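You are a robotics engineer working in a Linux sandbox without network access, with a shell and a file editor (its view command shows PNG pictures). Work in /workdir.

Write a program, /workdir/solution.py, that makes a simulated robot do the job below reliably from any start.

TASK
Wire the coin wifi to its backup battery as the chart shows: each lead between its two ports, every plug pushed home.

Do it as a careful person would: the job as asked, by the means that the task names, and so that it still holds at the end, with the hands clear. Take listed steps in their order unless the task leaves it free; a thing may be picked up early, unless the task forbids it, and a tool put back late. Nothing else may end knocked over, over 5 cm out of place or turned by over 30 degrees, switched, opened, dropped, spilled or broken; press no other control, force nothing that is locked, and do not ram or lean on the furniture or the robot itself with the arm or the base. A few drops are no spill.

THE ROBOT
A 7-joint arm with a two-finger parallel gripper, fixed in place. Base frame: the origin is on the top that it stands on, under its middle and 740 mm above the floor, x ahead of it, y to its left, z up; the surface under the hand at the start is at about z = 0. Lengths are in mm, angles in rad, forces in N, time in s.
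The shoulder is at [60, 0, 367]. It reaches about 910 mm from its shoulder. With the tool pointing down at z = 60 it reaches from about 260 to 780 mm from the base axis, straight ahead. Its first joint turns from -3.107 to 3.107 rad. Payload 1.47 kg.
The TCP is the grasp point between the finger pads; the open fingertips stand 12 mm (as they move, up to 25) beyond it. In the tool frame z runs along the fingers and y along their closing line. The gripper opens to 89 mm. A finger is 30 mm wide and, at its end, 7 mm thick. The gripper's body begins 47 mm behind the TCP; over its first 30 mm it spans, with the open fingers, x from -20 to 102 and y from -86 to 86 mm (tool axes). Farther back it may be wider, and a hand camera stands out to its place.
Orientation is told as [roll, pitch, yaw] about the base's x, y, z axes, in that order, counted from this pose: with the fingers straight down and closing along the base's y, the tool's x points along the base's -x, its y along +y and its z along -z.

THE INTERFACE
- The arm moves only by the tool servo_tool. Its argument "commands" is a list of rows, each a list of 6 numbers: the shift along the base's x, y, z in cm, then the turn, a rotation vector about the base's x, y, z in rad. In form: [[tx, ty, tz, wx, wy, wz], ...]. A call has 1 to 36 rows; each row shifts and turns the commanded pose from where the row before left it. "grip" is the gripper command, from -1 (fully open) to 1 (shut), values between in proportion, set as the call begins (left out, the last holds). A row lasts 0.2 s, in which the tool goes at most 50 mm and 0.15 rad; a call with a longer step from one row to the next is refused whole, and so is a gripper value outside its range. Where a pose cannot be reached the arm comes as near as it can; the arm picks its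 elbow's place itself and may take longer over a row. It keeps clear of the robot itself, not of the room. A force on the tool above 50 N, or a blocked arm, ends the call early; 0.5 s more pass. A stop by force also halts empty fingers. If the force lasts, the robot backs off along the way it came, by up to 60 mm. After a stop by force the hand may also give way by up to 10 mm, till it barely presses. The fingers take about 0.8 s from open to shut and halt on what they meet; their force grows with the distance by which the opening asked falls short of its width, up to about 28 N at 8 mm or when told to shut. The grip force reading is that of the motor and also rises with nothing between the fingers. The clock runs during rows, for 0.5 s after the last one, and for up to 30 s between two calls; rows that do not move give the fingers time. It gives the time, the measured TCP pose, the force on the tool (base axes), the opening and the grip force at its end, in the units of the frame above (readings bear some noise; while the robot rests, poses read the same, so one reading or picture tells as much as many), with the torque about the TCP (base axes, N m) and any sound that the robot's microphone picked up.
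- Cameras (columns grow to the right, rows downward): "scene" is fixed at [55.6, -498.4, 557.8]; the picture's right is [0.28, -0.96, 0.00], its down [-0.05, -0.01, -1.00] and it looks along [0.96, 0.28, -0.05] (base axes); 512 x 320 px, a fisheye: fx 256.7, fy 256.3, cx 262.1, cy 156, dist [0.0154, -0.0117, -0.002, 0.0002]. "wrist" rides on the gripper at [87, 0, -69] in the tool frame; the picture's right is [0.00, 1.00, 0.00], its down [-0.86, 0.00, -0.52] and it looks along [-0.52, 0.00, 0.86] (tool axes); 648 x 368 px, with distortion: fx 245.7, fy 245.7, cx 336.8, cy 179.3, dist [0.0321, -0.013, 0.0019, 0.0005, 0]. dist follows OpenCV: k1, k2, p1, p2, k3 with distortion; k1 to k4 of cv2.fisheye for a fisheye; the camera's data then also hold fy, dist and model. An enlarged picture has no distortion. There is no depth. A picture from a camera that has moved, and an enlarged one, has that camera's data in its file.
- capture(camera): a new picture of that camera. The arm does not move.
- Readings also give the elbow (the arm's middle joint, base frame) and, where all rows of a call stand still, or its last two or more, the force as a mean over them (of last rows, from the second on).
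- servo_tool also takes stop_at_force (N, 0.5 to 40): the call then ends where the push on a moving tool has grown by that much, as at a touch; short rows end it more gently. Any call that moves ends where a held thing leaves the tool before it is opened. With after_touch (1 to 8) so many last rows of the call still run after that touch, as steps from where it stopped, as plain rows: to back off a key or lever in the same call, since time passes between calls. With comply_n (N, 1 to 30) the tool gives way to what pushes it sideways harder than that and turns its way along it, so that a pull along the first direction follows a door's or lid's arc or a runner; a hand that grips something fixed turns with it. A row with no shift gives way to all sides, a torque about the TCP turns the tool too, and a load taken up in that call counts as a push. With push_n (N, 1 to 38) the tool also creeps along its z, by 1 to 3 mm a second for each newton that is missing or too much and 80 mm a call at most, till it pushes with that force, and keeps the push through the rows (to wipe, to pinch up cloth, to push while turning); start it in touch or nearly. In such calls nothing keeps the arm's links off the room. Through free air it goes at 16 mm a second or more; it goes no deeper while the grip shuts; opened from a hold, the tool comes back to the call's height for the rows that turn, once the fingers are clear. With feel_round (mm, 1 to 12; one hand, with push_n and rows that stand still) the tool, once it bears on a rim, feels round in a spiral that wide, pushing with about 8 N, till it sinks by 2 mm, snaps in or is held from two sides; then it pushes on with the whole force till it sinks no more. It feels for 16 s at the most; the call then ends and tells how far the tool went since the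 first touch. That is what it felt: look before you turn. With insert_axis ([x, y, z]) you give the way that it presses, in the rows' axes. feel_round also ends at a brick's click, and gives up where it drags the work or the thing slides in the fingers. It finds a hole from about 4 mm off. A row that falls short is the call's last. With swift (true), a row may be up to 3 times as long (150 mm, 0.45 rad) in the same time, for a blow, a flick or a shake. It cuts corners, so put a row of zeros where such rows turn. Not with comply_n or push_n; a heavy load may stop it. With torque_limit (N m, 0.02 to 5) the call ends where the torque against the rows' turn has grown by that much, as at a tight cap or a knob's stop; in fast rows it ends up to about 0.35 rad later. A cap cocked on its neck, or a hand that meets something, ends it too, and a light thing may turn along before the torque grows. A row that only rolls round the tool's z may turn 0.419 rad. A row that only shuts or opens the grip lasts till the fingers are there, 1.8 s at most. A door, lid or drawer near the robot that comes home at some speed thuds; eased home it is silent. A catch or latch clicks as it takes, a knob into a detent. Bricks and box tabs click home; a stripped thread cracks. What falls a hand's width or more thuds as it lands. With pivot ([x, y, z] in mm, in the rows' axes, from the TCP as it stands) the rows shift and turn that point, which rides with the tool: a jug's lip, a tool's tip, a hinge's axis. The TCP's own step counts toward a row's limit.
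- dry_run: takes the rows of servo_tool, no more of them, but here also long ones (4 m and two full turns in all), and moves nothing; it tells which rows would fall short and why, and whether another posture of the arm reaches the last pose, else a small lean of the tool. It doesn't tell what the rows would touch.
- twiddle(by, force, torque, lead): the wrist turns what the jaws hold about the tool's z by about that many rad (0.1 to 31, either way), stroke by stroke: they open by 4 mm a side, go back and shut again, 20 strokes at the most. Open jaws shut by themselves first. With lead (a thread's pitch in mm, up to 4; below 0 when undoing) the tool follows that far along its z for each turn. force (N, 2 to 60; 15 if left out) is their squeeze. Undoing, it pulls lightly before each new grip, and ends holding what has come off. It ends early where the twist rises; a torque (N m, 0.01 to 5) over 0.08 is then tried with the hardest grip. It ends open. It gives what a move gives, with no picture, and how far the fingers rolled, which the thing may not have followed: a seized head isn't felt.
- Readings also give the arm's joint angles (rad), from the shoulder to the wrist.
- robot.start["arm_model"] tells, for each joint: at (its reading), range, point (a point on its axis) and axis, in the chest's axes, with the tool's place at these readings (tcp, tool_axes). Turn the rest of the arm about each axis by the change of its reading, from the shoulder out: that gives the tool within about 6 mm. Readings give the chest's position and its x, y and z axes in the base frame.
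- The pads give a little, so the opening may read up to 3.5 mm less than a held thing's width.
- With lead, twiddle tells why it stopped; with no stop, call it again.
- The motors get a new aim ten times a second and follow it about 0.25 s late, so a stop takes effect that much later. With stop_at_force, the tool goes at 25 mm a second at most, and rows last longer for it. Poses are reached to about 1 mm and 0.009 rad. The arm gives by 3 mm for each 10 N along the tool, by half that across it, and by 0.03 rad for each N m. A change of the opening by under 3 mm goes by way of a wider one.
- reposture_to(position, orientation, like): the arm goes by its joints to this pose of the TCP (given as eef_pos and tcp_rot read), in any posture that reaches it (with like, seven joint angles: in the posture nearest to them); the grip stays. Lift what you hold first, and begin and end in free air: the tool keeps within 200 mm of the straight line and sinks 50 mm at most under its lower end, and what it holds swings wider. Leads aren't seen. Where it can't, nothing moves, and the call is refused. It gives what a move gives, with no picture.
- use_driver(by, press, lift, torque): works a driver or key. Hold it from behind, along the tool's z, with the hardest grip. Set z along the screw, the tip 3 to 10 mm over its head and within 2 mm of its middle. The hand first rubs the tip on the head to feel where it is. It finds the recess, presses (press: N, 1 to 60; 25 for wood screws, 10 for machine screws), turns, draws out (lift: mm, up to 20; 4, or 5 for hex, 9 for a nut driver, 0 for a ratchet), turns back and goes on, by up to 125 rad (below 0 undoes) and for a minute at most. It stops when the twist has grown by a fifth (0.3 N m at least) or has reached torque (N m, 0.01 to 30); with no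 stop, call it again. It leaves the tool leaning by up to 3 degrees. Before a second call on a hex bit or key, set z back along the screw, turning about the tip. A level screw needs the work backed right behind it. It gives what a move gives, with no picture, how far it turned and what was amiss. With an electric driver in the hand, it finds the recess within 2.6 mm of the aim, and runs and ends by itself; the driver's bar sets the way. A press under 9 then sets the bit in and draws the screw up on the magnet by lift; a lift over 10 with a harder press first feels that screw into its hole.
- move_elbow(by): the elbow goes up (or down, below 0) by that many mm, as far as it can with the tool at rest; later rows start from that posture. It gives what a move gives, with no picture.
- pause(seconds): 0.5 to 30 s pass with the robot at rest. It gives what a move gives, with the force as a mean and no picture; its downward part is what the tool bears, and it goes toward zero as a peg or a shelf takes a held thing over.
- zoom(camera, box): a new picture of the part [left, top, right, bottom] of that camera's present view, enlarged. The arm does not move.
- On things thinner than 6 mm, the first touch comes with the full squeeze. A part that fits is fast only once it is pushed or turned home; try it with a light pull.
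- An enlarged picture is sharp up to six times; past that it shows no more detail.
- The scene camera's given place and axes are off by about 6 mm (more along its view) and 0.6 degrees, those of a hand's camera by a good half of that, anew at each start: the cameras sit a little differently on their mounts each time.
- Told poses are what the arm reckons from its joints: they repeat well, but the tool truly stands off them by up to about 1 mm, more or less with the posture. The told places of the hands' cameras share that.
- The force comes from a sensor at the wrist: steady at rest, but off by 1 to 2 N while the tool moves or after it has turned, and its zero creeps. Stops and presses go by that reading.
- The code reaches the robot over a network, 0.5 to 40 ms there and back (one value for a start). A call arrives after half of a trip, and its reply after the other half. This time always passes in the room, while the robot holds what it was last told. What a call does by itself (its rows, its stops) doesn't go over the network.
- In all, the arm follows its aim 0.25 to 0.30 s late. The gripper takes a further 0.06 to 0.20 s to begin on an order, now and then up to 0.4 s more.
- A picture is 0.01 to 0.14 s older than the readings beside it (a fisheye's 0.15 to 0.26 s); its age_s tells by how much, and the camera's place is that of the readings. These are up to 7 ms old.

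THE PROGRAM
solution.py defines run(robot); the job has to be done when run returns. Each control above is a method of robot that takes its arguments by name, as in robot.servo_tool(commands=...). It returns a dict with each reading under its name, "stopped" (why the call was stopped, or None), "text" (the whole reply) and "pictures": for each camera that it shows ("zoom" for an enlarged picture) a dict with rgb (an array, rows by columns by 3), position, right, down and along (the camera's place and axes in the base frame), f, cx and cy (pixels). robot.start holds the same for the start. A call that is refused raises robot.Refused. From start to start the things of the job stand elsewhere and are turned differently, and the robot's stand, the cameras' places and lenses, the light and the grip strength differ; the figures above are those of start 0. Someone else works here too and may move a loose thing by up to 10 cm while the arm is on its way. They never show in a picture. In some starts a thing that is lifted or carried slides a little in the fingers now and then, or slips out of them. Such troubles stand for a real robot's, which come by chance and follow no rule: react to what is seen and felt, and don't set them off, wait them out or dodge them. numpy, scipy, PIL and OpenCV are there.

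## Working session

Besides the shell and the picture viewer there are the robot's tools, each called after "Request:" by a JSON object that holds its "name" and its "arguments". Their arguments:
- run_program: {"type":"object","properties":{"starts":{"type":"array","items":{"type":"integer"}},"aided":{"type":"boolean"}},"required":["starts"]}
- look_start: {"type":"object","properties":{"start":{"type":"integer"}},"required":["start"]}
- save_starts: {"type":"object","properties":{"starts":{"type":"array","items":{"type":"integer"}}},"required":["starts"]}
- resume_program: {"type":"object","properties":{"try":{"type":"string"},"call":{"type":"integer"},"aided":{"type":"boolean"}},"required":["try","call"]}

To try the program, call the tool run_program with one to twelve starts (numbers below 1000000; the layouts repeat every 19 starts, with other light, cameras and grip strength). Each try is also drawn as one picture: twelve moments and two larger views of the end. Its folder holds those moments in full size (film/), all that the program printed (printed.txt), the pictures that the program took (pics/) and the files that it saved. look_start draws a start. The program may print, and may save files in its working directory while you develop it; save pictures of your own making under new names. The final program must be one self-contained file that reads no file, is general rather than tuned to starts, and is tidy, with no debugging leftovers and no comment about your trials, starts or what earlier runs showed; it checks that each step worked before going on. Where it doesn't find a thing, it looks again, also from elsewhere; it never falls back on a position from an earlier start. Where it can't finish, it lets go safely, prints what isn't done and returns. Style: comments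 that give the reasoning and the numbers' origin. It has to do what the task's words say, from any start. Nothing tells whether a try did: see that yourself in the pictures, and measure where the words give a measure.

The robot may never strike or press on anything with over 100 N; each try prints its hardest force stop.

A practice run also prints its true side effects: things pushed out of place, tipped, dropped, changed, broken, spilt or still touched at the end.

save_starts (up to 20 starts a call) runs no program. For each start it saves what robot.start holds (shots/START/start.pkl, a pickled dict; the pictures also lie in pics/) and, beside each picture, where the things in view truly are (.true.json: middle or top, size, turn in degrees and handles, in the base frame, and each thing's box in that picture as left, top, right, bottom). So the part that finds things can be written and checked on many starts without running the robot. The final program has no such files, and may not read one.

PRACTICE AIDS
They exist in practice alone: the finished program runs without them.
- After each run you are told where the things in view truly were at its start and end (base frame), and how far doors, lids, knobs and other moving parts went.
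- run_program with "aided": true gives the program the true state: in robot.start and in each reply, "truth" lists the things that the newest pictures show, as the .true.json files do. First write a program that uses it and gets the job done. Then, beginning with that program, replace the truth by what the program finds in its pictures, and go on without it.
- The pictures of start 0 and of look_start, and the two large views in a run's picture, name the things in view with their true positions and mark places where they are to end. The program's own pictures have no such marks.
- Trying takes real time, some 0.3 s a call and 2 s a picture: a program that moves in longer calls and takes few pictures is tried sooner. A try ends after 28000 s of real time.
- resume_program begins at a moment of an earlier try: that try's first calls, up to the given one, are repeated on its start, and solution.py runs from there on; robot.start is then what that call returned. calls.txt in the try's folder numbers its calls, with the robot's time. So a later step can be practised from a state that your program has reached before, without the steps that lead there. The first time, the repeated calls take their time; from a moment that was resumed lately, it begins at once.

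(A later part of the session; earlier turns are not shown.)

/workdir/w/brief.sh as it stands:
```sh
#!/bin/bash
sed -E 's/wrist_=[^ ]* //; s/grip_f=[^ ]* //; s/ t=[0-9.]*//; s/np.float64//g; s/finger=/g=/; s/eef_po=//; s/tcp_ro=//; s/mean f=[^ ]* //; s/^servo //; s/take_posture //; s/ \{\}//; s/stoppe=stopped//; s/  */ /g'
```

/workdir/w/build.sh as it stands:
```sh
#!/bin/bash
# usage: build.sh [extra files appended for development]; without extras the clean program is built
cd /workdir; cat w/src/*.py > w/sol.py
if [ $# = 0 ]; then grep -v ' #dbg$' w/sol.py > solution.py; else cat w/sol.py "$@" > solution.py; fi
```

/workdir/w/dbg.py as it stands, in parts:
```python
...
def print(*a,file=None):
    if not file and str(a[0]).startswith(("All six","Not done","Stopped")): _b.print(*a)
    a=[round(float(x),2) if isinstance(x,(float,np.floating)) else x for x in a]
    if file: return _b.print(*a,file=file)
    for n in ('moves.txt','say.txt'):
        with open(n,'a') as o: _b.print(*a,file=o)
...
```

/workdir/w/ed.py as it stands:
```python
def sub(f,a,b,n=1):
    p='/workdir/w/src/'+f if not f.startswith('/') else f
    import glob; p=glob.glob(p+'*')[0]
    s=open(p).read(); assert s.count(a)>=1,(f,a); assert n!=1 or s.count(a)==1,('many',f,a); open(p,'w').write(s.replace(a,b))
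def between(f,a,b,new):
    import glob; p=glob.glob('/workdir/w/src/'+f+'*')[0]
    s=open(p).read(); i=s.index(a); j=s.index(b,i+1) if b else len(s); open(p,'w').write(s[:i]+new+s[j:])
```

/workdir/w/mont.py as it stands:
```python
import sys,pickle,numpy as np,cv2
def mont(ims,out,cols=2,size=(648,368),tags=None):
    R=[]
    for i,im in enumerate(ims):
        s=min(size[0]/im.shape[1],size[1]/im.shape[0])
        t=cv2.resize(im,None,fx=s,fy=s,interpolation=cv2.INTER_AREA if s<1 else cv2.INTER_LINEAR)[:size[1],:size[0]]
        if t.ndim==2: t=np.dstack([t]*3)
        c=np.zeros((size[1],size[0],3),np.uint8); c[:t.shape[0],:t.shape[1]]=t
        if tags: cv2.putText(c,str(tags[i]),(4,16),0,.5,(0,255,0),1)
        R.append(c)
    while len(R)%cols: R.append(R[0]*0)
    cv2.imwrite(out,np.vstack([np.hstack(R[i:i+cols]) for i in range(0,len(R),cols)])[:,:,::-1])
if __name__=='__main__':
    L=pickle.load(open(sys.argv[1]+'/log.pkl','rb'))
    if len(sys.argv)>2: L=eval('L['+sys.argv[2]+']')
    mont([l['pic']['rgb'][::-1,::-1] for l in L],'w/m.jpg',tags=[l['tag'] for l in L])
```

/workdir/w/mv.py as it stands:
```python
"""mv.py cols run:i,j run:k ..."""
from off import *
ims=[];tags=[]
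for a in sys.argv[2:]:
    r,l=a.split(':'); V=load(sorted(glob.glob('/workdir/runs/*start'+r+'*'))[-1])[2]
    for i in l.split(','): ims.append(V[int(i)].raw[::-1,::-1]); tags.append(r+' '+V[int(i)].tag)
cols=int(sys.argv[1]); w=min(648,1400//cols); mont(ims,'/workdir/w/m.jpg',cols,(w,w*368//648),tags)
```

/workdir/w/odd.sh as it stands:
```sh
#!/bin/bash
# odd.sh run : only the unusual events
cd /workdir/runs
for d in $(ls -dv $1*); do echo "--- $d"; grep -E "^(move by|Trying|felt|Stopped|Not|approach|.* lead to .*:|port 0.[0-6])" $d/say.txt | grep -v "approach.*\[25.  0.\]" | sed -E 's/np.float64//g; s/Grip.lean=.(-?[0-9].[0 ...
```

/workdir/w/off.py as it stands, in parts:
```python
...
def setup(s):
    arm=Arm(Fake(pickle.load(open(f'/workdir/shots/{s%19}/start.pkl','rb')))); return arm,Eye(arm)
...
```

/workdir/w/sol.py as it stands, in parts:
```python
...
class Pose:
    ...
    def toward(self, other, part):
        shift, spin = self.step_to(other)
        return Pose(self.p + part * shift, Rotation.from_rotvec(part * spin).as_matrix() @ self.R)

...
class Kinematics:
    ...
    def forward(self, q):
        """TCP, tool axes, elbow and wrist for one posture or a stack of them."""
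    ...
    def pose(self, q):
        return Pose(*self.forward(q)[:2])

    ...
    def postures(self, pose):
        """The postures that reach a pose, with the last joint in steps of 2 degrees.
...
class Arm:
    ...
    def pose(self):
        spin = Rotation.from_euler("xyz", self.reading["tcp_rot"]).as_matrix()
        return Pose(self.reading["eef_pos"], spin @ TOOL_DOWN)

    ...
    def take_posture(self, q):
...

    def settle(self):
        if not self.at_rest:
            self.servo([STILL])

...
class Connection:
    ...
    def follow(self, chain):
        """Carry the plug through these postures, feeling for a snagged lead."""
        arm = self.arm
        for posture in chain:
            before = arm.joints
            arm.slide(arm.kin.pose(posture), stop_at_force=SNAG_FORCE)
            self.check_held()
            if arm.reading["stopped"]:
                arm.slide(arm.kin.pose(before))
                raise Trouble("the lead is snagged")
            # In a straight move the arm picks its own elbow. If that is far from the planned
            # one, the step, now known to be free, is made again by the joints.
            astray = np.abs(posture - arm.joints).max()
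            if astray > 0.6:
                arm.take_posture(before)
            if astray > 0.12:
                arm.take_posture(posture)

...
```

```bash
cd /workdir/w; python3 ev.py '036_*' | sed -E 's/ \(-?[0-9]+,-?[0-9]+,-?[0-9]+d\) IN/ IN/g' | cut -c1-900; ./odd.sh 036_start7607 | grep -v "move by [wp]"; ./odd.sh 036_start7613 | grep -v "move by [wp]"
```

```text
--- 036_start7600
13rB IN; 19rR IN; 25yR H(-95,50,96d) IN; 32yC IN; 38bB IN; 44bC IN
--- 036_start7602
13rB X(-25,287,87d) w101>-109,202; 17rB IN; 23rR X(-44,-155,-69d) w189>-129,-70; 27rR IN; 33yR IN; 39yC IN; 45bB IN; 51bC IN
--- 036_start7603
14rB IN; 20rR IN; 26yR HC(-119,92,90d) w86>-141,9; 30yR IN; 36yC IN; 44bB (-231,251,97d) felt IN; 50bC IN
--- 036_start7604
13rB X(-28,228,82d) w102>-110,206; 17rB IN; 23rR IN; 29yR H(-163,102,106d) IN; 36yC IN; 44bB IN; 50bC IN
--- 036_start7607
16rB IN; 22rR IN; 28yR H(-100,77,71d) w201>-173,35; 33yR H(-106,33,52d) w209>-210,-27; 38yR H(-115,24,57d) IN; 45yC IN; 51bB X(-116,342,95d) w114>-201,195; 55bB IN; 61bC X(-226,-173,-160d) p>-251,-129; 68bC (-265,-117,-166d) !move_refused; 75bC (-306,-162,-146d) !move_refused; 82bC (-241,-130,-149d) w234>-241,-80 !wire_not_where_it_; 89bC (-242,-129,-149d) !move_refused; 96bC (-275,-174,-114d) w60>-250,-131; 103bC (-272,-123,-137d) !move_refused; 110bC (-246,-149,-125d) !move_refused; 122bC (-278,-179,-117d) w56>-253,-135; 129bC (-265,-135,-127d) !move_refused; 133bC IN
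--- 036_start7612
13rB IN; 19rR IN; 25yR IN; 31yC IN; 39bB (-127,300,78d) felt IN; 47bC IN
--- 036_start7613
13rB X(-47,337,85d) w159>-91,173; 17rB IN; 23rR IN; 29yR HC(-150,127,96d) w101>-233,105; 34yR HC(-153,88,44d) w128>-238,3; 41yR IN; 47yC (-110,-281,-44d) !fingers_closed_to_; 51yC (-107,-312,-45d) !fingers_closed_to_; 55yC C(-112,-325,-59d) w265>-197,-240; 59yC C(-114,-323,-67d) w207>-120,-206; 63yC IN; 69bB X(-117,330,41d) p>-130,282; 73bB IN; 79bC C(-137,-218,-113d); 83bC (-139,-235,-114d) !move_refused; 87bC IN
--- 036_start7615
16rB IN; 22rR IN; 28yR H(-94,58,78d) IN; 35yC IN; 41bB C(-137,95,66d) w59>-150,47; 45bB IN; 51bC X(-179,-328,-110d) w58>-192,-279; 55bC IN
--- 036_start7620
13rB w162>-116,120; 19rB IN; 25rR IN; 31yR IN; 37yC IN; 43bB X(-234,200,97d) w168>-234,30; 50bB IN; 56bC IN
--- 036_start7626
16rB IN; 22rR IN; 28yR H(-100,78,70d) !two_looks_at_plug_; 33yR HC(-100,76,73d) w205>-173,34; 37yR H(-104,32,53d) IN; 44yC IN; 50bB X(-120,338,97d) w112>-205,191; 54bB IN; 60bC X(-225,-188,-159d) w57>-267,-114; 67bC (-271,-109,-172d) !move_refused; 74bC (-316,-173,-144d) !move_refused; 81bC (-268,-138,-146d) w56>-243,-94; 88bC (-255,-90,-174d) !move_refused; 92bC (-242,-164,-126d) !move_refused; 99bC (-239,-162,-138d) w57>-239,-112; 106bC (-248,-117,-154d) !move_refused; 118bC IN
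--- 036_start7635
13rB X(-51,265,83d) w86>-76,222; 17rB IN; 23rR IN; 29yR HC(-113,88,85d) w160>-186,46; 33yR C(-156,36,63d); 37yR IN; 43yC IN; 49bB IN; 55bC IN
--- 036_start7645
16rB IN; 22rR (-163,-170,-93d) w296>-206,-97; 26rR C(-170,-126,-99d) w210>-198,-37 clr-b(1,291) w56>-119,291; 33rR IN; 39yR H(-144,139,82d) IN; 46yC IN; 55bB out:bb w104>-255,266; 61bB X(-178,369,78d) w115>-178,249; 65bB IN; 71bC C(-79,-175,-11d) w151>-226,-90; 78bC IN
--- 036_start7607
approach blue battery 5 V [25 15] 15
move by clearing blue coin box POWER [-43 -254 6.5 ]
2 blue coin box POWER: a move was refused: it found no way there; nothing moved
blue coin box POWER: the wire is not where it was seen
blue coin box POWER: a move was refused: it found no way there; nothing moved
2 blue coin box POWER: a move was refused: it found no way there; nothing moved
blue coin box POWER: a move was refused: it found no way there; nothing moved
--- 036_start7613
approach blue battery 5 V [14 0.] 17
yellow coin box DATA: the fingers closed to 2.9 mm, which is not the plug's width
yellow coin box DATA: the fingers closed to 3.5 mm, which is not the plug's width
blue coin box POWER: a move was refused: it found no way there; nothing moved
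```

```bash
cd /workdir/w && grep -n -B16 -m2 "was refused" ../runs/036_start7607/moves.txt | grep -E "follow|refused|closed" | ./brief.sh | sed -E 's/force=[^ ]* //; s/\{.stop_at_force.: 5.0\}//' | cut -c1-200; grep -n -B9 -m1 "was refused" ../runs/036_start7613/moves.txt | grep -E "follow|refused|closed" | ./brief.sh | sed -E 's/force=[^ ]* //; s/\{.stop_at_force.: 5.0\}//' | cut -c1-200; grep -B8 -m2 "fingers closed" ../runs/036_start7613/moves.txt | grep -E "both|close_on|VIEW" | ./brief.sh | cut -c1-130; python3 mv.py 3 7613:48,49,52,53,56,60
```

```text
443-closed False 12.8
444-servo slide<follow  [52.1,-561.2,103.4] [0.002,-0.436,-2.894] g=12.8 joint =[-1.681,1.223,0.698,1.1,1.944,-1.253,2.105]
445-servo slide<follow  [34.9,-569.8,103.7] [0.003,-0.438,-2.48] g=13.3 joint =[-1.836,1.07,0.738,1.447,1.808,-1.026,1.902]
446-follow<advance [-1.75 1.02 0.6 1.43 1.94 -0.95 1.85] [34.8,-570.2,104.0] [-0.003,-0.438,-2.477] g=12.8 joint =[-1.73,1.012,0.564,1.417,1.967,-0.939,1.836]
447-servo slide<follow  [21.6,-581.7,103.4] [-0.005,-0.438,-2.065] g=13.3 joint =[-1.868,0.918,0.614,1.599,1.878,-0.723,1.515]
448-servo slide<follow  [21.6,-598.1,104.0] [0.002,-0.443,-1.653] g=13.3 joint =[-2.056,0.951,0.77,1.597,1.894,-0.618,0.988]
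449-follow<advance [-1.87 0.92 0.61 1.6 1.88 -0.72 1.51] [21.5,-581.4,102.5] [-0.009,-0.436,-2.068] g=13.3 joint =[-1.845,0.913,0.585,1.588,1.908,-0.714,1.504]
450-follow<advance [-1.18 0.69 -0.37 1.98 1.1 0.15 2.3 ] [21.5,-581.4,102.5] [-0.009,-0.436,-2.068] g=13.3 joint =[-1.845,0.913,0.585,1.588,1.908,-0.714,1.504]
451:blue lead to coin box POWER: a move was refused: it found no way there; nothing moved
489-closed 1 13.3
490-servo slide<follow  [6.7,-596.3,103.7] [-0.002,-0.433,-2.552] g=12.8 joint =[-1.792,1.169,0.686,1.164,1.906,-1.07,1.744]
491-follow<advance [-1.85 1.21 0.81 1.18 1.79 -1.13 1.78] [6.8,-596.2,103.4] [-0.002,-0.433,-2.55] g=12.8 joint =[-1.848,1.216,0.81,1.175,1.787,-1.134,1.773]
492-servo slide<follow  [41.6,-558.9,103.3] [-0.005,-0.438,-2.185] g=12.8 joint =[-1.977,1.005,0.853,1.695,1.649,-0.937,1.799]
493-servo slide<follow  [73.4,-533.7,103.4] [-0.002,-0.436,-1.824] g=12.8 joint =[-2.075,0.894,0.915,1.965,1.532,-0.775,1.677]
494-follow<advance [-1.95 0.78 0.74 1.97 1.63 -0.64 1.68] [73.3,-533.5,103.3] [0.0,-0.438,-1.826] g=12.8 joint =[-1.895,0.756,0.681,1.969,1.663,-0.599,1.679]
495-servo slide<follow  [102.3,-527.0,103.9] [-0.002,-0.436,-1.455] g=12.8 joint =[-1.981,0.719,0.752,2.033,1.676,-0.461,1.321]
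496-servo slide<follow  [129.3,-543.0,103.4] [0.0,-0.438,-1.095] g=13.3 joint =[-2.155,0.929,0.988,1.847,1.861,-0.555,0.62]
497-follow<advance [-1.98 0.72 0.75 2.03 1.68 -0.46 1.32] [101.4,-527.3,103.9] [-0.005,-0.435,-1.455] g=12.8 joint =[-1.943,0.702,0.709,2.025,1.714,-0.438,1.302]
498-follow<advance [-1.66 0.53 0.28 2.21 0.8 0. 1.99] [101.4,-527.3,103.9] [-0.005,-0.435,-1.455] g=12.8 joint =[-1.943,0.702,0.709,2.025,1.714,-0.438,1.302]
499:blue lead to coin box POWER: a move was refused: it found no way there; nothing moved
562-closed False 12.8
563-servo slide<follow  [581.1,-351.7,104.5] [0.002,-0.436,-1.209] g=12.8 joint =[-0.773,1.183,0.733,1.131,1.876,-0.976,1.443]
564-servo slide<follow  [538.9,-313.7,104.0] [0.002,-0.436,-0.808] g=13.1 joint =[-0.983,0.901,0.773,1.749,1.735,-0.682,1.415]
565-follow<advance [-0.88 0.84 0.62 1.73 1.87 -0.59 1.36] [539.4,-313.8,104.2] [0.0,-0.436,-0.808] g=12.8 joint =[-0.864,0.833,0.606,1.724,1.888,-0.585,1.346]
566-servo slide<follow  [518.8,-292.3,104.4] [0.004,-0.442,-0.412] g=13.1 joint =[-1.082,0.763,0.756,1.916,1.871,-0.431,0.956]
567-follow<advance [-0.86 0.83 0.61 1.72 1.89 -0.58 1.35] [539.4,-314.1,104.0] [0.0,-0.436,-0.806] g=12.8 joint =[-0.855,0.827,0.592,1.724,1.901,-0.576,1.337]
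568-follow<advance [-0.46 0.53 0.01 2.17 1.19 0.01 1.92] [539.4,-314.1,104.0] [0.0,-0.436,-0.806] g=12.8 joint =[-0.855,0.827,0.592,1.724,1.901,-0.576,1.337]
569:blue lead to coin box POWER: a move was refused: it found no way there; nothing moved
VIEW 49 zoom_on<take
both 0.99 [ 644.17 -390.6 7.98] [0.03 0.91 0.17]
slide<close_on [616.4,-391.0,52.5] [0.002,-0.44,0.002] force=[-1.1,-0.5,0.1] g=25.9 joint =[-0.688,0.951,0.065,1.553,0.653,0.354,1
slide<close_on {'stop_at_force': 6} [616.7,-390.5,33.8] [0.002,-0.44,0.002] force=[-0.3,-0.3,0.0] g=25.9 joint =[-0.693,0.998,0.07
set_gap<close_on {'grip': 1.0} [616.7,-390.3,33.9] [0.002,-0.44,0.002] force=[0.0,0.0,0.9] g=2.9 joint =[-0.693,0.998,0.079,1.529,
VIEW 53 zoom_on<take
both 0.99 [ 668.45 -410.25 8.22] [-2.92 -0.51 -1.89]
slide<close_on [640.5,-410.0,52.1] [0.0,-0.431,-0.033] force=[-0.2,0.0,-0.1] g=25.9 joint =[-0.648,1.038,0.007,1.388,0.607,0.424,2
slide<close_on {'stop_at_force': 6} [641.0,-409.6,34.1] [0.0,-0.433,-0.031] force=[0.4,0.1,0.0] g=25.9 joint =[-0.651,1.084,0.017,
set_gap<close_on {'grip': 1.0} [642.2,-413.1,42.8] [-0.009,-0.445,-0.033] force=[-0.2,-2.2,10.3] g=3.5 joint =[-0.656,1.068,0.021,
```

View /workdir/w/m.jpg

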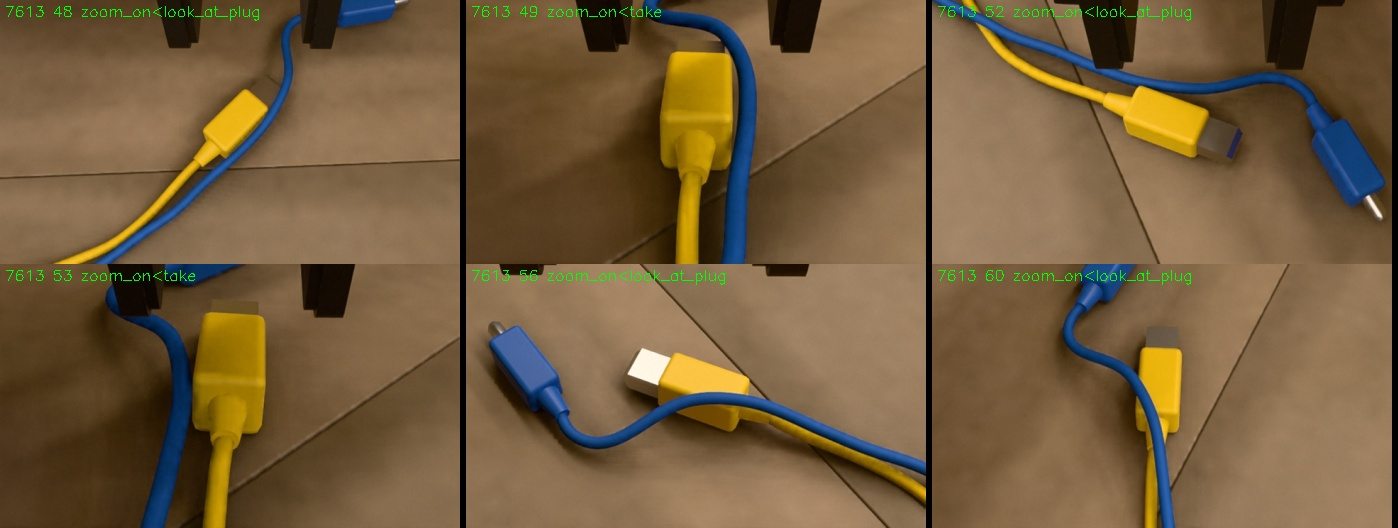

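```bash
cd /workdir/w && cat > ref.py <<'E'
import glob,re,numpy as np
np.set_printoptions(suppress=True,precision=2,linewidth=170)
A=[];R=[]
for f in sorted(glob.glob('/workdir/runs/0[123]*/moves.txt')):
    prev=None
    for l in open(f):
        m=re.search(r'joint =\[(.*?)\]',l)
        if not m: continue
        q=np.array(m[1].split(','),float)
        if l.startswith('take_posture'):
            g=np.array(re.search(r'\[(.*?)\]',l)[1].split(),float); t=re.search(r' t=(\S+)',l)[1]
            (R if t==pt else A).append((g,prev,q,f[14:27],l.split()[1]))
        prev=q; pt=re.search(r' t=(\S+)',l)[1]
print(len(A),len(R))
seen=[]
for g,p,q,f,w in R:
    if not any(np.abs(g-s).max()<0.1 for s in seen): print(f,w[:6],g,'from',p); seen.append(g)
G=np.array([a[0] for a in A]); Q=np.array([a[2] for a in A]); P=np.array([a[1] if a[1] is not None else a[2] for a in A])
for lo,hi in ((0,.03),(.03,.08),(.08,.16),(.16,.25),(.25,.4)):
    k=(abs(G[:,5])>=lo)&(abs(G[:,5])<hi); print(lo,hi,k.sum(),np.percentile(np.abs(G-Q)[k].max(1),[50,90,100]) if k.any() else '')
print('sign change accepted',((G[:,5]*P[:,5]<0)).sum(), 'in follow',sum(a[0][5]*a[1][5]<0 for a in A if a[4].startswith('follow')))
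E
python3 ref.py
```

```text
13027 52
010_start13/m swing< [-0.11  0.79 -0.7   1.1   0.39  1.41  1.64] from [ 0.67  0.15 -0.96  1.65  1.48  0.08  0.68]
010_start7/mo swing< [-1.04  0.4  -0.84  1.25 -1.3  -0.07  1.6 ] from [-1.58  0.8   0.2   1.01 -0.06  1.33  1.72]
011_start15/m follow [-0.31  0.61 -0.14  2.05  1.06  0.1   2.09] from [-1.06  0.94  0.84  1.67  1.92 -0.58  0.8 ]
011_start15/m follow [-0.14  0.68 -0.31  1.95  1.16  0.22  2.02] from [-1.    0.99  0.83  1.53  2.02 -0.6   0.62]
011_start6/mo swing< [-1.38 -0.8   0.32  2.59  0.23  0.98  1.92] from [-1.31  0.67 -0.08  1.6   0.54  0.49  1.37]
011_start6/mo swing< [-1.49 -0.9   0.2   2.84  0.23  1.26  0.73] from [-1.23  0.63 -0.14  1.22 -0.01  1.32  1.8 ]
012_start12/m reshap [ 1.57  0.5  -1.58  2.83  1.05  1.02  0.  ] from [ 0.72 -0.09 -0.88  2.91  0.43  0.64  0.45]
012_start18/m reshap [-0.15  0.63 -0.45  2.07 -1.73 -0.48 -1.82] from [-0.98  0.57  0.46  2.28 -1.21 -0.02 -2.61]
012_start25/m swing< [-1.52 -0.71  0.34  2.63  0.21  1.27  1.92] from [-0.12 -0.05 -0.89  2.87  1.38  0.3   0.94]
012_start34/m reshap [-0.06  0.7  -0.45  1.96  1.3   0.29  1.92] from [-1.    0.95  0.75  1.54  2.14 -0.56  0.53]
013_start1915 follow [-0.3   0.53 -0.    2.19  1.2  -0.02  1.99] from [-0.87  0.9   0.75  1.72  1.77 -0.69  1.41]
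014_start2003 swing< [ 2.02 -1.04  0.93  1.82 -0.3   1.86 -1.32] from [ 1.69 -0.3   1.09  2.63  0.33  0.71 -1.42]
014_start2003 follow [ 0.57  0.57 -0.11  2.13  1.11  0.02  2.13] from [ 0.06  0.7   0.52  1.96  1.78 -0.5   1.61]
014_start2010 follow [-0.21  0.59 -0.15  2.11  1.11  0.03  2.16] from [-0.9   0.87  0.73  1.79  1.73 -0.69  1.57]
023_start3030 follow [-0.12  0.75 -0.56  1.89 -1.8  -0.56 -1.61] from [-0.72  0.69  0.25  1.95 -0.99  0.14 -2.28]
023_start3047 follow [-1.46  0.53  0.12  2.18  1.08  0.03  1.85] from [-1.81  0.71  0.6   1.94  1.81 -0.45  1.32]
025_start4035 follow [-1.03  0.68 -0.36  2.    1.08  0.14  2.34] from [-1.67  0.83  0.48  1.67  1.97 -0.61  1.46]
025_start4035 follow [-1.3   0.66 -0.08  1.96  0.89  0.15  2.13] from [-1.9   0.94  0.82  1.7   1.74 -0.69  1.28]
025_start4035 follow [-1.67  0.51  0.3   2.32  0.55 -0.11  2.37] from [-2.15  1.05  1.1   1.93  1.45 -0.89  1.48]
035_start7607 swing< [-0.35 -0.09 -0.56  1.93  1.15  0.12  0.19] from [-1.48  0.79  0.02  1.01  0.07  1.33  1.66]
036_start7607 follow [-1.18  0.69 -0.37  1.98  1.1   0.15  2.3 ] from [-1.84  0.91  0.58  1.59  1.91 -0.71  1.5 ]
036_start7607 follow [-1.66  0.53  0.28  2.21  0.8   0.    1.99] from [-1.94  0.7   0.71  2.02  1.71 -0.44  1.3 ]
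036_start7607 follow [-1.18  0.7  -0.39  1.94  1.2   0.24  2.06] from [-1.79  0.85  0.47  1.6   2.09 -0.55  1.19]
036_start7607 follow [-0.85  0.75 -0.59  1.99  1.31  0.24  2.27] from [-1.58  0.81  0.29  1.63  2.19 -0.55  1.37]
036_start7607 follow [-1.45  0.66 -0.13  1.97  0.93  0.14  2.16] from [-2.    0.95  0.77  1.63  1.79 -0.69  1.28]
036_start7607 follow [-1.    0.7  -0.44  1.97  1.22  0.21  2.16] from [-1.69  0.82  0.41  1.64  2.09 -0.54  1.27]
036_start7613 follow [-0.46  0.53  0.01  2.17  1.19  0.01  1.92] from [-0.85  0.83  0.59  1.72  1.9  -0.58  1.34]
036_start7626 follow [-1.33  0.67 -0.22  1.97  1.03  0.15  2.16] from [-1.99  0.93  0.72  1.64  1.81 -0.68  1.32]
036_start7626 follow [-1.64  0.52  0.25  2.25  0.78 -0.07  2.16] from [-1.85  0.7   0.6   1.97  1.74 -0.47  1.49]
036_start7626 follow [-0.88  0.75 -0.59  1.97  1.35  0.29  2.13] from [-1.59  0.81  0.31  1.62  2.2  -0.53  1.26]
036_start7626 follow [-0.97  0.56 -0.42  2.14  1.46  0.29  1.57] from [-1.75  0.65  0.5   1.96  1.96 -0.34  1.14]
036_start7626 follow [-1.2   0.66 -0.26  2.    0.99  0.11  2.34] from [-1.84  0.9   0.67  1.66  1.82 -0.7   1.49]
0 0.03 178 [0.04 0.11 0.35]
0.03 0.08 272 [0.04 0.1  1.22]
0.08 0.16 454 [0.04 0.11 0.36]
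0.16 0.25 554 [0.03 0.12 0.46]
0.25 0.4 1085 [0.03 0.11 1.4 ]
sign change accepted 886 in follow 40
```

```bash
cd /workdir/w && cat >> ref.py <<'E'
from off import setup,Rotation
arm,_=setup(0); K=arm.kin
def feat(g,p):
    P,Ax,_,_=K.forward(np.linspace(p,g,21))
    return [np.abs(g-p).max(),np.linalg.norm(g-p),np.linalg.norm(P-np.linspace(P[0],P[-1],21),axis=1).max(),P[[0,-1],2].min()-P[:,2].min(),np.linalg.norm(P[0]-P[-1]),p[5],g[5]]
print('refused: maxdq normdq bulge sink dist q6from q6to')
F=np.array([feat(r[0],r[1]) for r in R if r[4].startswith('follow')]); print(np.percentile(F,[0,25,50,75,100],axis=0))
B=[a for a in A if a[4].startswith('follow')]; F=np.array([feat(a[0],a[1]) for a in B]); print(len(B),(F[:,0]>0.55).sum())
for a,f in list(zip(B,F)):
    if f[0]>0.62: print(f,np.abs(a[0]-a[2]).max().round(2))
print('swing'); print(np.array([feat(r[0],r[1]) for r in R if r[4].startswith('swing')])[[0,1,2,3,4,5,-1]])
E
python3 ref.py | sed -n '/^refused/,$p' | head -60
```

```text
refused: maxdq normdq bulge sink dist q6from q6to
[[ 0.67  1.22 18.06  0.    2.11 -0.89 -0.57]
 [ 0.84  1.53 25.06  2.58 20.46 -0.69 -0.02]
 [ 0.9   1.84 29.65  5.02 28.83 -0.55  0.1 ]
 [ 0.92  1.88 34.76  7.68 34.17 -0.45  0.15]
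 [ 1.4   2.38 39.36 29.54 74.27  0.15  0.29]]
1220 78
[ 0.66  0.92 11.54  0.   36.94 -0.1   0.13] 0.13
[ 0.71  0.84  4.12  2.37 55.64  0.17  0.18] 0.01
[ 0.65  0.87  8.9   0.   26.74 -0.07  0.13] 0.26
[ 0.84  1.41 11.17  6.06  3.12 -0.4  -0.05] 0.03
[0.65 0.91 1.01 0.47 1.58 0.51 0.52] 0.65
[ 1.04  1.49 16.6   0.    2.99  0.34  0.16] 0.05
[ 0.84  1.17  5.2   2.67 10.05  0.11  0.17] 0.03
[ 0.62  0.83  7.01  0.   10.03  0.18  0.24] 0.04
[ 0.77  0.99  2.11  0.   39.81  0.65  0.58] 0.08
[ 0.81  1.04  3.79  2.4  57.48  0.18  0.28] 0.03
[ 0.75  1.05  4.53  2.99 40.51  0.52  0.5 ] 0.07
[ 0.89  1.57 24.13  0.   68.16  0.32  0.33] 0.06
[ 0.89  1.17 13.06  0.   69.7   0.34  0.08] 0.08
[ 0.67  1.01 13.41  8.95 16.47  0.47  0.56] 0.08
[ 0.77  0.96  3.36  0.   69.59  0.28  0.18] 0.04
[ 0.71  1.    5.33  3.52 37.13  0.5   0.5 ] 0.04
[ 0.85  1.13 12.07  0.   72.55  0.36  0.12] 0.09
[ 0.66  0.96  5.    0.   10.53  0.62  0.45] 0.02
[ 0.72  1.05  4.56  0.   36.2   0.76  0.68] 0.08
[ 0.62  0.75  5.9   3.54 25.46 -0.5  -0.46] 0.02
[ 0.73  1.17 14.54  0.   69.68  0.5   0.6 ] 0.02
[ 0.72  1.01 13.9   0.   38.11  0.51  0.26] 0.01
[ 0.96  1.37  1.19  0.   10.43  0.55  0.47] 0.96
[1.1  1.58 5.34 0.   4.73 0.47 0.34] 0.09
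[ 0.98  1.48 25.73  0.   69.21  0.56  0.72] 0.01
[ 0.69  0.97  3.96  3.04 37.97  0.53  0.51] 0.05
[ 0.94  1.24 12.72  0.   76.37  0.38  0.13] 0.01
[ 0.66  1.    7.8   0.   69.08  0.51  0.42] 0.05
[ 1.16  1.68 30.61  0.01 69.23  0.4   0.85] 0.02
[ 0.78  0.94 11.    0.   27.23 -0.17 -0.31] 0.05
[ 0.72  0.81  3.    1.17 32.41 -0.74 -0.71] 0.04
[ 0.67  0.78  3.67  2.51 41.9  -0.36 -0.44] 0.0
[ 1.19  1.7  29.58  0.    7.6   0.5   0.15] 0.03
[ 0.83  1.18  4.96  2.79 12.11  0.12  0.18] 0.03
[ 0.63  0.73  3.73  0.   13.65  0.21  0.24] 0.03
[ 0.68  0.74  4.5   0.   31.12  0.16  0.27] 0.02
[ 0.9   1.29 16.12  0.   33.97  0.27 -0.02] 0.06
[ 0.65  1.01  8.74  0.   68.11  0.51  0.49] 0.02
[ 0.96  1.4  14.68  0.   69.84  0.47  0.8 ] 0.02
[ 0.69  0.88  2.39  0.   40.19  0.63  0.55] 0.02
[ 0.69  0.75  4.98  0.   31.87  0.16  0.28] 0.01
[ 0.91  1.29 15.82  0.   32.63  0.28 -0.02] 0.06
[ 0.64  0.97  8.7   0.   73.84  0.55  0.4 ] 0.04
[ 1.1   1.58 18.86  0.   74.04  0.39  0.76] 0.03
[ 0.95  1.4  19.08  0.   73.    0.52  0.71] 0.06
[0.65 0.96 2.2  0.   7.24 0.65 0.53] 0.06
[ 0.7   0.83  4.31  3.96 32.2  -0.56 -0.46] 0.04
[ 0.63  0.7   2.92  1.82 24.16 -0.71 -0.72] 0.04
swing
[[  1.33   2.29 127.21   0.   364.35   0.08   1.41]
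 [  1.4    2.26 115.3    0.   448.15   1.33  -0.07]
 [  1.47   1.98 100.77   0.   433.33   0.49   0.98]
 [  1.62   2.52  85.52   0.   423.92   1.32   1.26]
```

```bash
cd /workdir/w && python3 - <<'E'
from ed import *
sub('c_arm','''    def settle(self):''','''    def glide(self, end):
        """Go by the joints to a nearby posture, in steps that keep the tool close to a straight line."""
        start = self.joints
        count = int(np.ceil(np.abs(end - start).max() / 0.35))
        for part in np.arange(1, count) / count:
            even = start + part * (end - start)
            on_line = self.kin.postures(self.kin.pose(start).toward(self.kin.pose(end), part))
            off = np.abs(on_line - even).max(axis=1)
            self.take_posture(on_line[off.argmin()] if off.min(initial=np.inf) < 0.3 else even)
        self.take_posture(end)

    def settle(self):''')
sub('i_job','''                arm.take_posture(before)
            if astray > 0.12:
                arm.take_posture(posture)''','''                arm.glide(before)
            if astray > 0.12:
                arm.glide(posture)''')
E
cat callno.py mkres.py; python3 callno.py 036_start7607 67; grep -E "^(VIEW|==)" ../runs/036_start7607/moves.txt | sed -n '74,82p'
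```

```text
"""callno.py NNN_startS view..."""
from off import *
d='/workdir/runs/'+sys.argv[1]; V=load(d)[2]; C=[l.split() for l in open(d+'/calls.txt')]
for i in sys.argv[2:]:
    t=V[int(i)].e['t']; print(V[int(i)].tag,t,[' '.join(c) for c in C if abs(float(c[1])-t)<0.35])
"""mkres.py NNN_startS homeflags -> res.py"""
from off import *
arm,eye,V,fr=load('/workdir/runs/'+sys.argv[1])
L=lambda P:f'Pose({P.p.tolist()},np.array({P.R.tolist()}))'
open('res.py','w').write(f'''
# ---- development only: resume with the calibration of the earlier try
def _survey(s):
    s.fronts={{{','.join(f'"{n}":{L(P)}' for n,P in fr.items())}}}
    s.eye.mount_error={L(eye.mount_error)}; s.eye.gains=np.array({eye.gains.tolist()})
    for c,h in zip(s.connections,"{sys.argv[2]}"):
        s.arm.room.set_devices(s.fronts, [o.port for o in s.connections if o is not c]); c.choose_approach(); c.home=h=="1"
Job.survey=_survey
''')
67 look_over_table<work_on 478.0 ['319 478.0 s servo_tool', '320 478.0 s capture']
VIEW 64 look_over_table<work_on
VIEW 65 look_over_table<work_on
VIEW 66 look_over_table<work_on
VIEW 67 look_over_table<work_on
VIEW 68 look_over_table<work_on
== blue lead to coin box POWER 1
VIEW 69 zoom_on<look_at_plug
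VIEW 70 zoom_on<take
VIEW 71 look_over_table<work_on
```

```bash
cd /workdir/w && sed -i 's/c.home=h=="1"/c.home=c.snapped=h=="1"/' mkres.py && ./build.sh w/dbg.py && python3 mkres.py 036_start7607 111110 && ./build.sh w/dbg.py w/res.py
```

```text
(no output)
```

Request:
{"name": "resume_program", "arguments": {"try": "036_start7607", "call": 320, "aided": true}}

```text
start 7607: the program ran to its end; ended at 584 s after 74 calls; force stops 0; side effects: none; picture: runs/037_start7607/film.png
truly, at the start (base frame, mm): red lead middle [154.0, -451.0, 4.0]; yellow lead middle [155.0, -577.0, 4.0]; yellow plug middle [194.0, -399.0, 8.0], turned -28.0 degrees; blue lead middle [205.0, -370.0, 2.0]; blue plug middle [166.0, -51.0, 7.0], turned 7.0 degrees; blue plug middle [245.0, -690.0, 7.0], turned 7.0 degrees; wiring chart middle [557.0, -384.0, 175.0], turned -81.0 degrees
truly, at the end (base frame, mm): red lead middle [181.0, -360.0, 30.0]; red plug middle [275.0, -271.0, 50.0], turned -87.0 degrees; red plug middle [275.0, -396.0, 50.0], turned 93.0 degrees; yellow lead middle [179.0, -559.0, 25.0]; yellow plug middle [277.0, -505.0, 50.0], turned -90.0 degrees; blue lead middle [177.0, -434.0, 20.0]; blue plug middle [276.0, -170.0, 50.0], turned -90.0 degrees; wiring chart middle [557.0, -384.0, 175.0], turned -81.0 degrees
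All six plugs are home.
```

```bash
cd /workdir/w && grep -E "follow|refused|closed|^push" ../runs/037_start7607/moves.txt | ./brief.sh | sed -E 's/force=[^ ]* //; s/\{.stop_at_force.: 5.0\}//' | cut -c1-170
```

```text
closed False 12.8
slide<follow  [52.4,-560.8,104.2] [0.002,-0.431,-2.887] g=12.8 joint =[-1.695,1.223,0.721,1.112,1.93,-1.257,2.105]
slide<follow  [34.1,-570.2,104.0] [0.0,-0.436,-2.477] g=12.8 joint =[-1.831,1.07,0.731,1.436,1.82,-1.026,1.887]
glide<follow [-1.75 1.02 0.6 1.43 1.94 -0.95 1.85] [34.4,-570.6,104.4] [0.0,-0.436,-2.478] g=12.8 joint =[-1.73,1.009,0.562,1.419,1.972,-0.934,1.834]
slide<follow  [21.6,-582.4,104.4] [-0.002,-0.442,-2.063] g=13.3 joint =[-1.868,0.913,0.611,1.602,1.878,-0.716,1.515]
glide<follow [-1.77 0.87 0.47 1.58 2.03 -0.64 1.43] [21.7,-582.4,104.3] [0.002,-0.438,-2.063] g=13.3 joint =[-1.759,0.869,0.447,1.576,2.049,-0.632,1.419]
slide<follow  [21.7,-598.9,104.4] [0.002,-0.438,-1.653] g=13.3 joint =[-1.988,0.916,0.665,1.56,2.039,-0.571,0.892]
glide<follow [-1.86 0.87 0.54 1.59 2.03 -0.58 1.19] [22.3,-590.5,104.2] [0.005,-0.433,-1.861] g=13.3 joint =[-1.861,0.874,0.534,1.581,2.047,-0.581,1.171]
glide<follow [-1.76 0.87 0.45 1.58 2.05 -0.63 1.42] [21.5,-582.6,104.2] [0.003,-0.44,-2.063] g=12.8 joint =[-1.747,0.864,0.428,1.578,2.061,-0.62,1.414]
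glide<follow [-1.54 0.81 0.14 1.71 1.76 -0.35 1.7 ] [11.9,-618.9,101.6] [-0.009,-0.592,-1.901] g=13.3 joint =[-1.545,0.813,0.147,1.705,1.772,-0.354,1.688]
glide<follow [-1.34 0.76 -0.14 1.84 1.46 -0.08 1.98] [19.7,-626.6,102.2] [-0.003,-0.581,-1.733] g=13.3 joint =[-1.318,0.764,-0.164,1.836,1.491,-0.07,1.962]
glide<follow [-1.13 0.71 -0.43 1.97 1.16 0.18 2.27] [22.2,-598.3,103.4] [0.002,-0.436,-1.647] g=12.8 joint =[-1.122,0.71,-0.438,1.969,1.178,0.192,2.255]
slide<follow  [41.7,-619.8,104.6] [0.004,-0.442,-1.237] g=12.8 joint =[-1.285,0.709,-0.318,1.873,1.155,0.342,1.831]
slide<follow  [81.1,-644.6,103.6] [0.001,-0.438,-0.827] g=13.3 joint =[-1.349,0.778,-0.274,1.705,1.018,0.555,1.599]
glide<follow [-1.48 0.75 -0.11 1.72 0.86 0.48 1.68] [81.2,-644.5,103.8] [0.001,-0.438,-0.827] g=13.3 joint =[-1.456,0.759,-0.141,1.719,0.899,0.494,1.658]
slide<follow  [140.3,-673.3,104.4] [0.0,-0.433,-0.41] g=13.3 joint =[-1.461,0.901,-0.112,1.426,0.728,0.752,1.503]
slide<follow  [212.0,-704.8,103.9] [0.0,-0.434,0.002] g=13.3 joint =[-1.449,1.208,-0.07,0.843,0.562,1.114,1.408]
push [-6.06 0.15 -0.33] [-0.7 0.6 0.1]
push [-1.98 0.24 -0.26] snap [-1. 0.9 -0.1]
```

```bash
cd /workdir/w && grep -E "^(hook|cover)" ../runs/036_start7607/say.txt | head -8 | tr '\n' ';'; grep -E "^(hook|cover|both)" ../runs/036_start7626/say.txt | sed -n 5,12p | tr '\n' ';'; sed -i "s|sorted(glob.glob('/workdir/runs/\*start'+r+'\*'))\[-1\]|sorted(glob.glob('/workdir/runs/'+r.replace('/','_start') if '/' in r else '/workdir/runs/*start'+r+'*'))[-1]|" mv.py; python3 mv.py 3 036/7607:30,35,40 7626:29,31,34
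```

```text
cover False False False;cover False False False;cover False False False;hook 5 9 True;cover False False False;hook 1 5 True;cover False False False;hook 1 5 False;cover False False False;hook 3 7 False;both 0.38 [ 190.27 -372.8     7.86] [-1.1   1.33 68.95];cover False True False;cover False False False;hook 1 5 False;both 0.96 [ 185.69 -418.11    8.25] [ 1.47  0.15 53.15];cover False False False;
```

View /workdir/w/m.jpg

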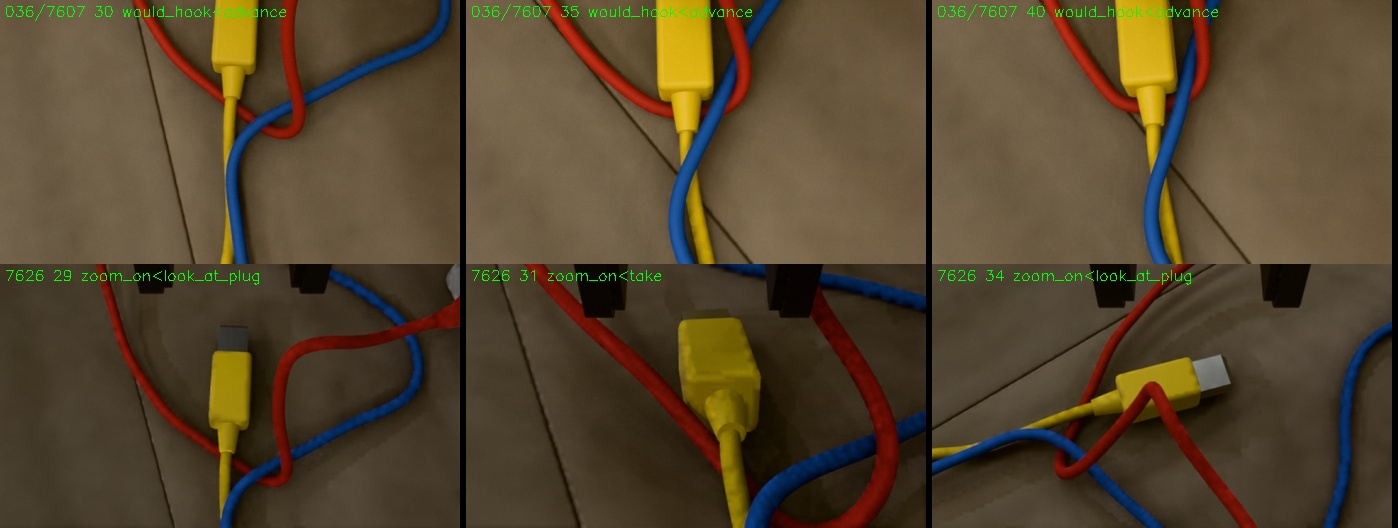

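```bash
cd /workdir/w && cat build.sh && wc -l src/*.py && grep -n "def would_hook" -A75 src/i_job.py
```

```text
#!/bin/bash
# usage: build.sh [extra files appended for development]; without extras the clean program is built
cd /workdir; cat w/src/*.py > w/sol.py
if [ $# = 0 ]; then grep -v ' #dbg$' w/sol.py > solution.py; else cat w/sol.py "$@" > solution.py; fi
  180 src/a_head.py
  137 src/b_kin.py
  207 src/c_arm.py
  147 src/d_view.py
   57 src/e_dev.py
  161 src/f_port.py
  143 src/g_plug.py
   88 src/h_map.py
  787 src/i_job.py
 1907 total
217:    def would_hook(self, plug, leads):
218-        """A plug that lies beyond its port is carried back over its own wire, and so would hook
219-        its lead round a loop that lies on it. A wire on top of the loop shows in one piece."""
220-        if not self.behind_loop(plug, leads):
221-            return False
222-        course = self.wire_course(plug, leads)
223-        crossings = np.flatnonzero(self.beyond_port(course) & (self.job.loop_distance(course, leads) < 13))
224-        course = course[:max(crossings, default=0) + 5]
225-        patch = grid(np.arange(-10, 11), np.arange(-10, 11), [0])
226-        ends = [plug.out(MIDDLE) + patch, course[-1] + patch]
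227-        view = self.eye.zoom(np.vstack([course, *ends]))
228-        unfinished = [view.mask(colour) > 0.5 for colour in PLUGS if colour not in self.job.finished]
229-        pieces, _ = ndimage.label(np.any(unfinished, axis=0))
230-        print("hook", len(crossings), len(course), not np.intersect1d(*view.sample(pieces, ends)).any()) #dbg
231-        return not np.intersect1d(*view.sample(pieces, ends)).any()
232-
233-    def place_cost(self, plug, place, leads):
234-        """How bad it is to lay the plug down at this place."""
235-        ahead, aside, _ = self.job.row.into(place.out(MIDDLE))
236-        crowd = cdist(place.out(grid([-40, -20, 0], [0], [0])), self.other_wires(leads)).min(initial=np.inf)
237-        reach = np.linalg.norm((place.p - self.arm.kin.shoulder)[:2])
238-        cost = (np.linalg.norm(place.p - plug.p) / 100 + 3 * ramp(crowd, 35, 10) + 4 * ramp(-ahead, 130, 50)
239-                + abs(wrap(place.heading - plug.heading)) + abs(wrap(place.heading - self.port.heading))
240-                + 9 * ramp(-ahead, 280, 380) + 9 * ramp(abs(aside), 380, 520)   # the table's edges
241-                + 4 * ramp(reach, 300, 150) + 4 * ramp(reach, 650, 800)
242-                + 4 * self.behind_loop(place, leads))
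243-        if self.partner.home:   # the lead must not be pulled taut
244-            now, then = np.linalg.norm([plug.p, place.p] - self.partner.port.out((-60, 0, 0)), axis=1)
245-            cost += 0.2 * max(then - max(now, 220), 0)
246-        else:   # the wire is stiff enough to shove the next 400 mm of the lead off the table
247-            wire = np.vstack([plug.p, leads[self.colour].wire])
248-            ahead, aside, _ = self.job.row.into(wire[cdist([plug.p], wire)[0] < 400] + place.p - plug.p).T
249-            cost += 12 * (ramp(-ahead, 320, 420) + ramp(abs(aside), 460, 580)).max()
250-        return cost
251-
252-    def better_places(self, plug, leads, spin=0.0, lever=0.0):
253-        """Poses near the plug's and turned by spin, best first, from which it can be taken
254-        to its port even if it ends up turned a little. lever is the distance from the plug
255-        at which its wire is gripped, or 0 for a grip on the plug itself."""
256-        plug = lying_flat(plug, self.kind.half)
257-
258-        def cost(place):
259-            along, across, _ = plug.into(place.p)
260-            pushed = max(along if lever else -along, 0)   # a pushed wire buckles
261-            return self.place_cost(plug, place, leads) + pushed / (20 if lever else 80) + abs(across) * lever / 8000
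262-
263-        places = [plug.shifted(distance * level(heading)) @ Pose(R=turn("z", spin))
264-                  for distance, heading in grid([50, 85, 120, 170], np.radians(np.arange(0, 360, 30)))]
265-        places.sort(key=cost)
266-        for place in places[:24]:
267-            if all(self.plan_to_port(place @ Pose(R=turn("z", off))) for off in (0.15, -0.15)):
268-                yield place
269-        if lever:   # any better lie will do, as the plug can then be taken and turned
270-            yield from places[:2]
271-
272-    # -- handling
273-
274-    def take(self, plug, top_view, chain, grip):
275-        """Close the fingers on a loose plug. The chain begins with the way down to it."""
276-        arm, half = self.arm, self.kind.half
277-        arm.travel(chain[0])
278-        arm.take_posture(chain[1])
279-        # The second view gives the height, and shows if the plug has been moved meanwhile.
280-        plug, agreement = fit_plug([top_view, self.zoom_on(plug, 14)], self.colour, plug,
281-                                   (4, 4, 3, 0.12, 0.12, 0.15), (1.5, 0.4))
282-        print("both", agreement, plug.p, np.degrees(Rotation.from_matrix(plug.R).as_euler("xyz"))) #dbg
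283-        if agreement < 0.7:
284-            raise Trouble("two looks at the plug disagree")
285-        if plug.out(MIDDLE)[2] < half + 1.5 and plug.R[2, 2] > np.cos(0.1):
286-            plug = lying_flat(plug, half)
287-        else:   # it rests on a wire; the pads will take out its roll
288-            plug = Pose(plug.p, turn("z", plug.heading) @ turn("y", -np.arcsin(plug.ahead[2])))
289-        # Fingers that stay above a wire beside the plug do not pinch it.
290-        swept = self.grip_pose(plug, grip).out(TIP + grid(np.arange(-16, 17), np.arange(-21, 22), [0]))
291-        crowded = self.setbacks % 2 or self.other_wire_within(top_view, swept[swept[:, 2] < 7])
292-        floor = 2 * WIRE_RADIUS + 0.7 if crowded and not grip.roll else 1.0
```

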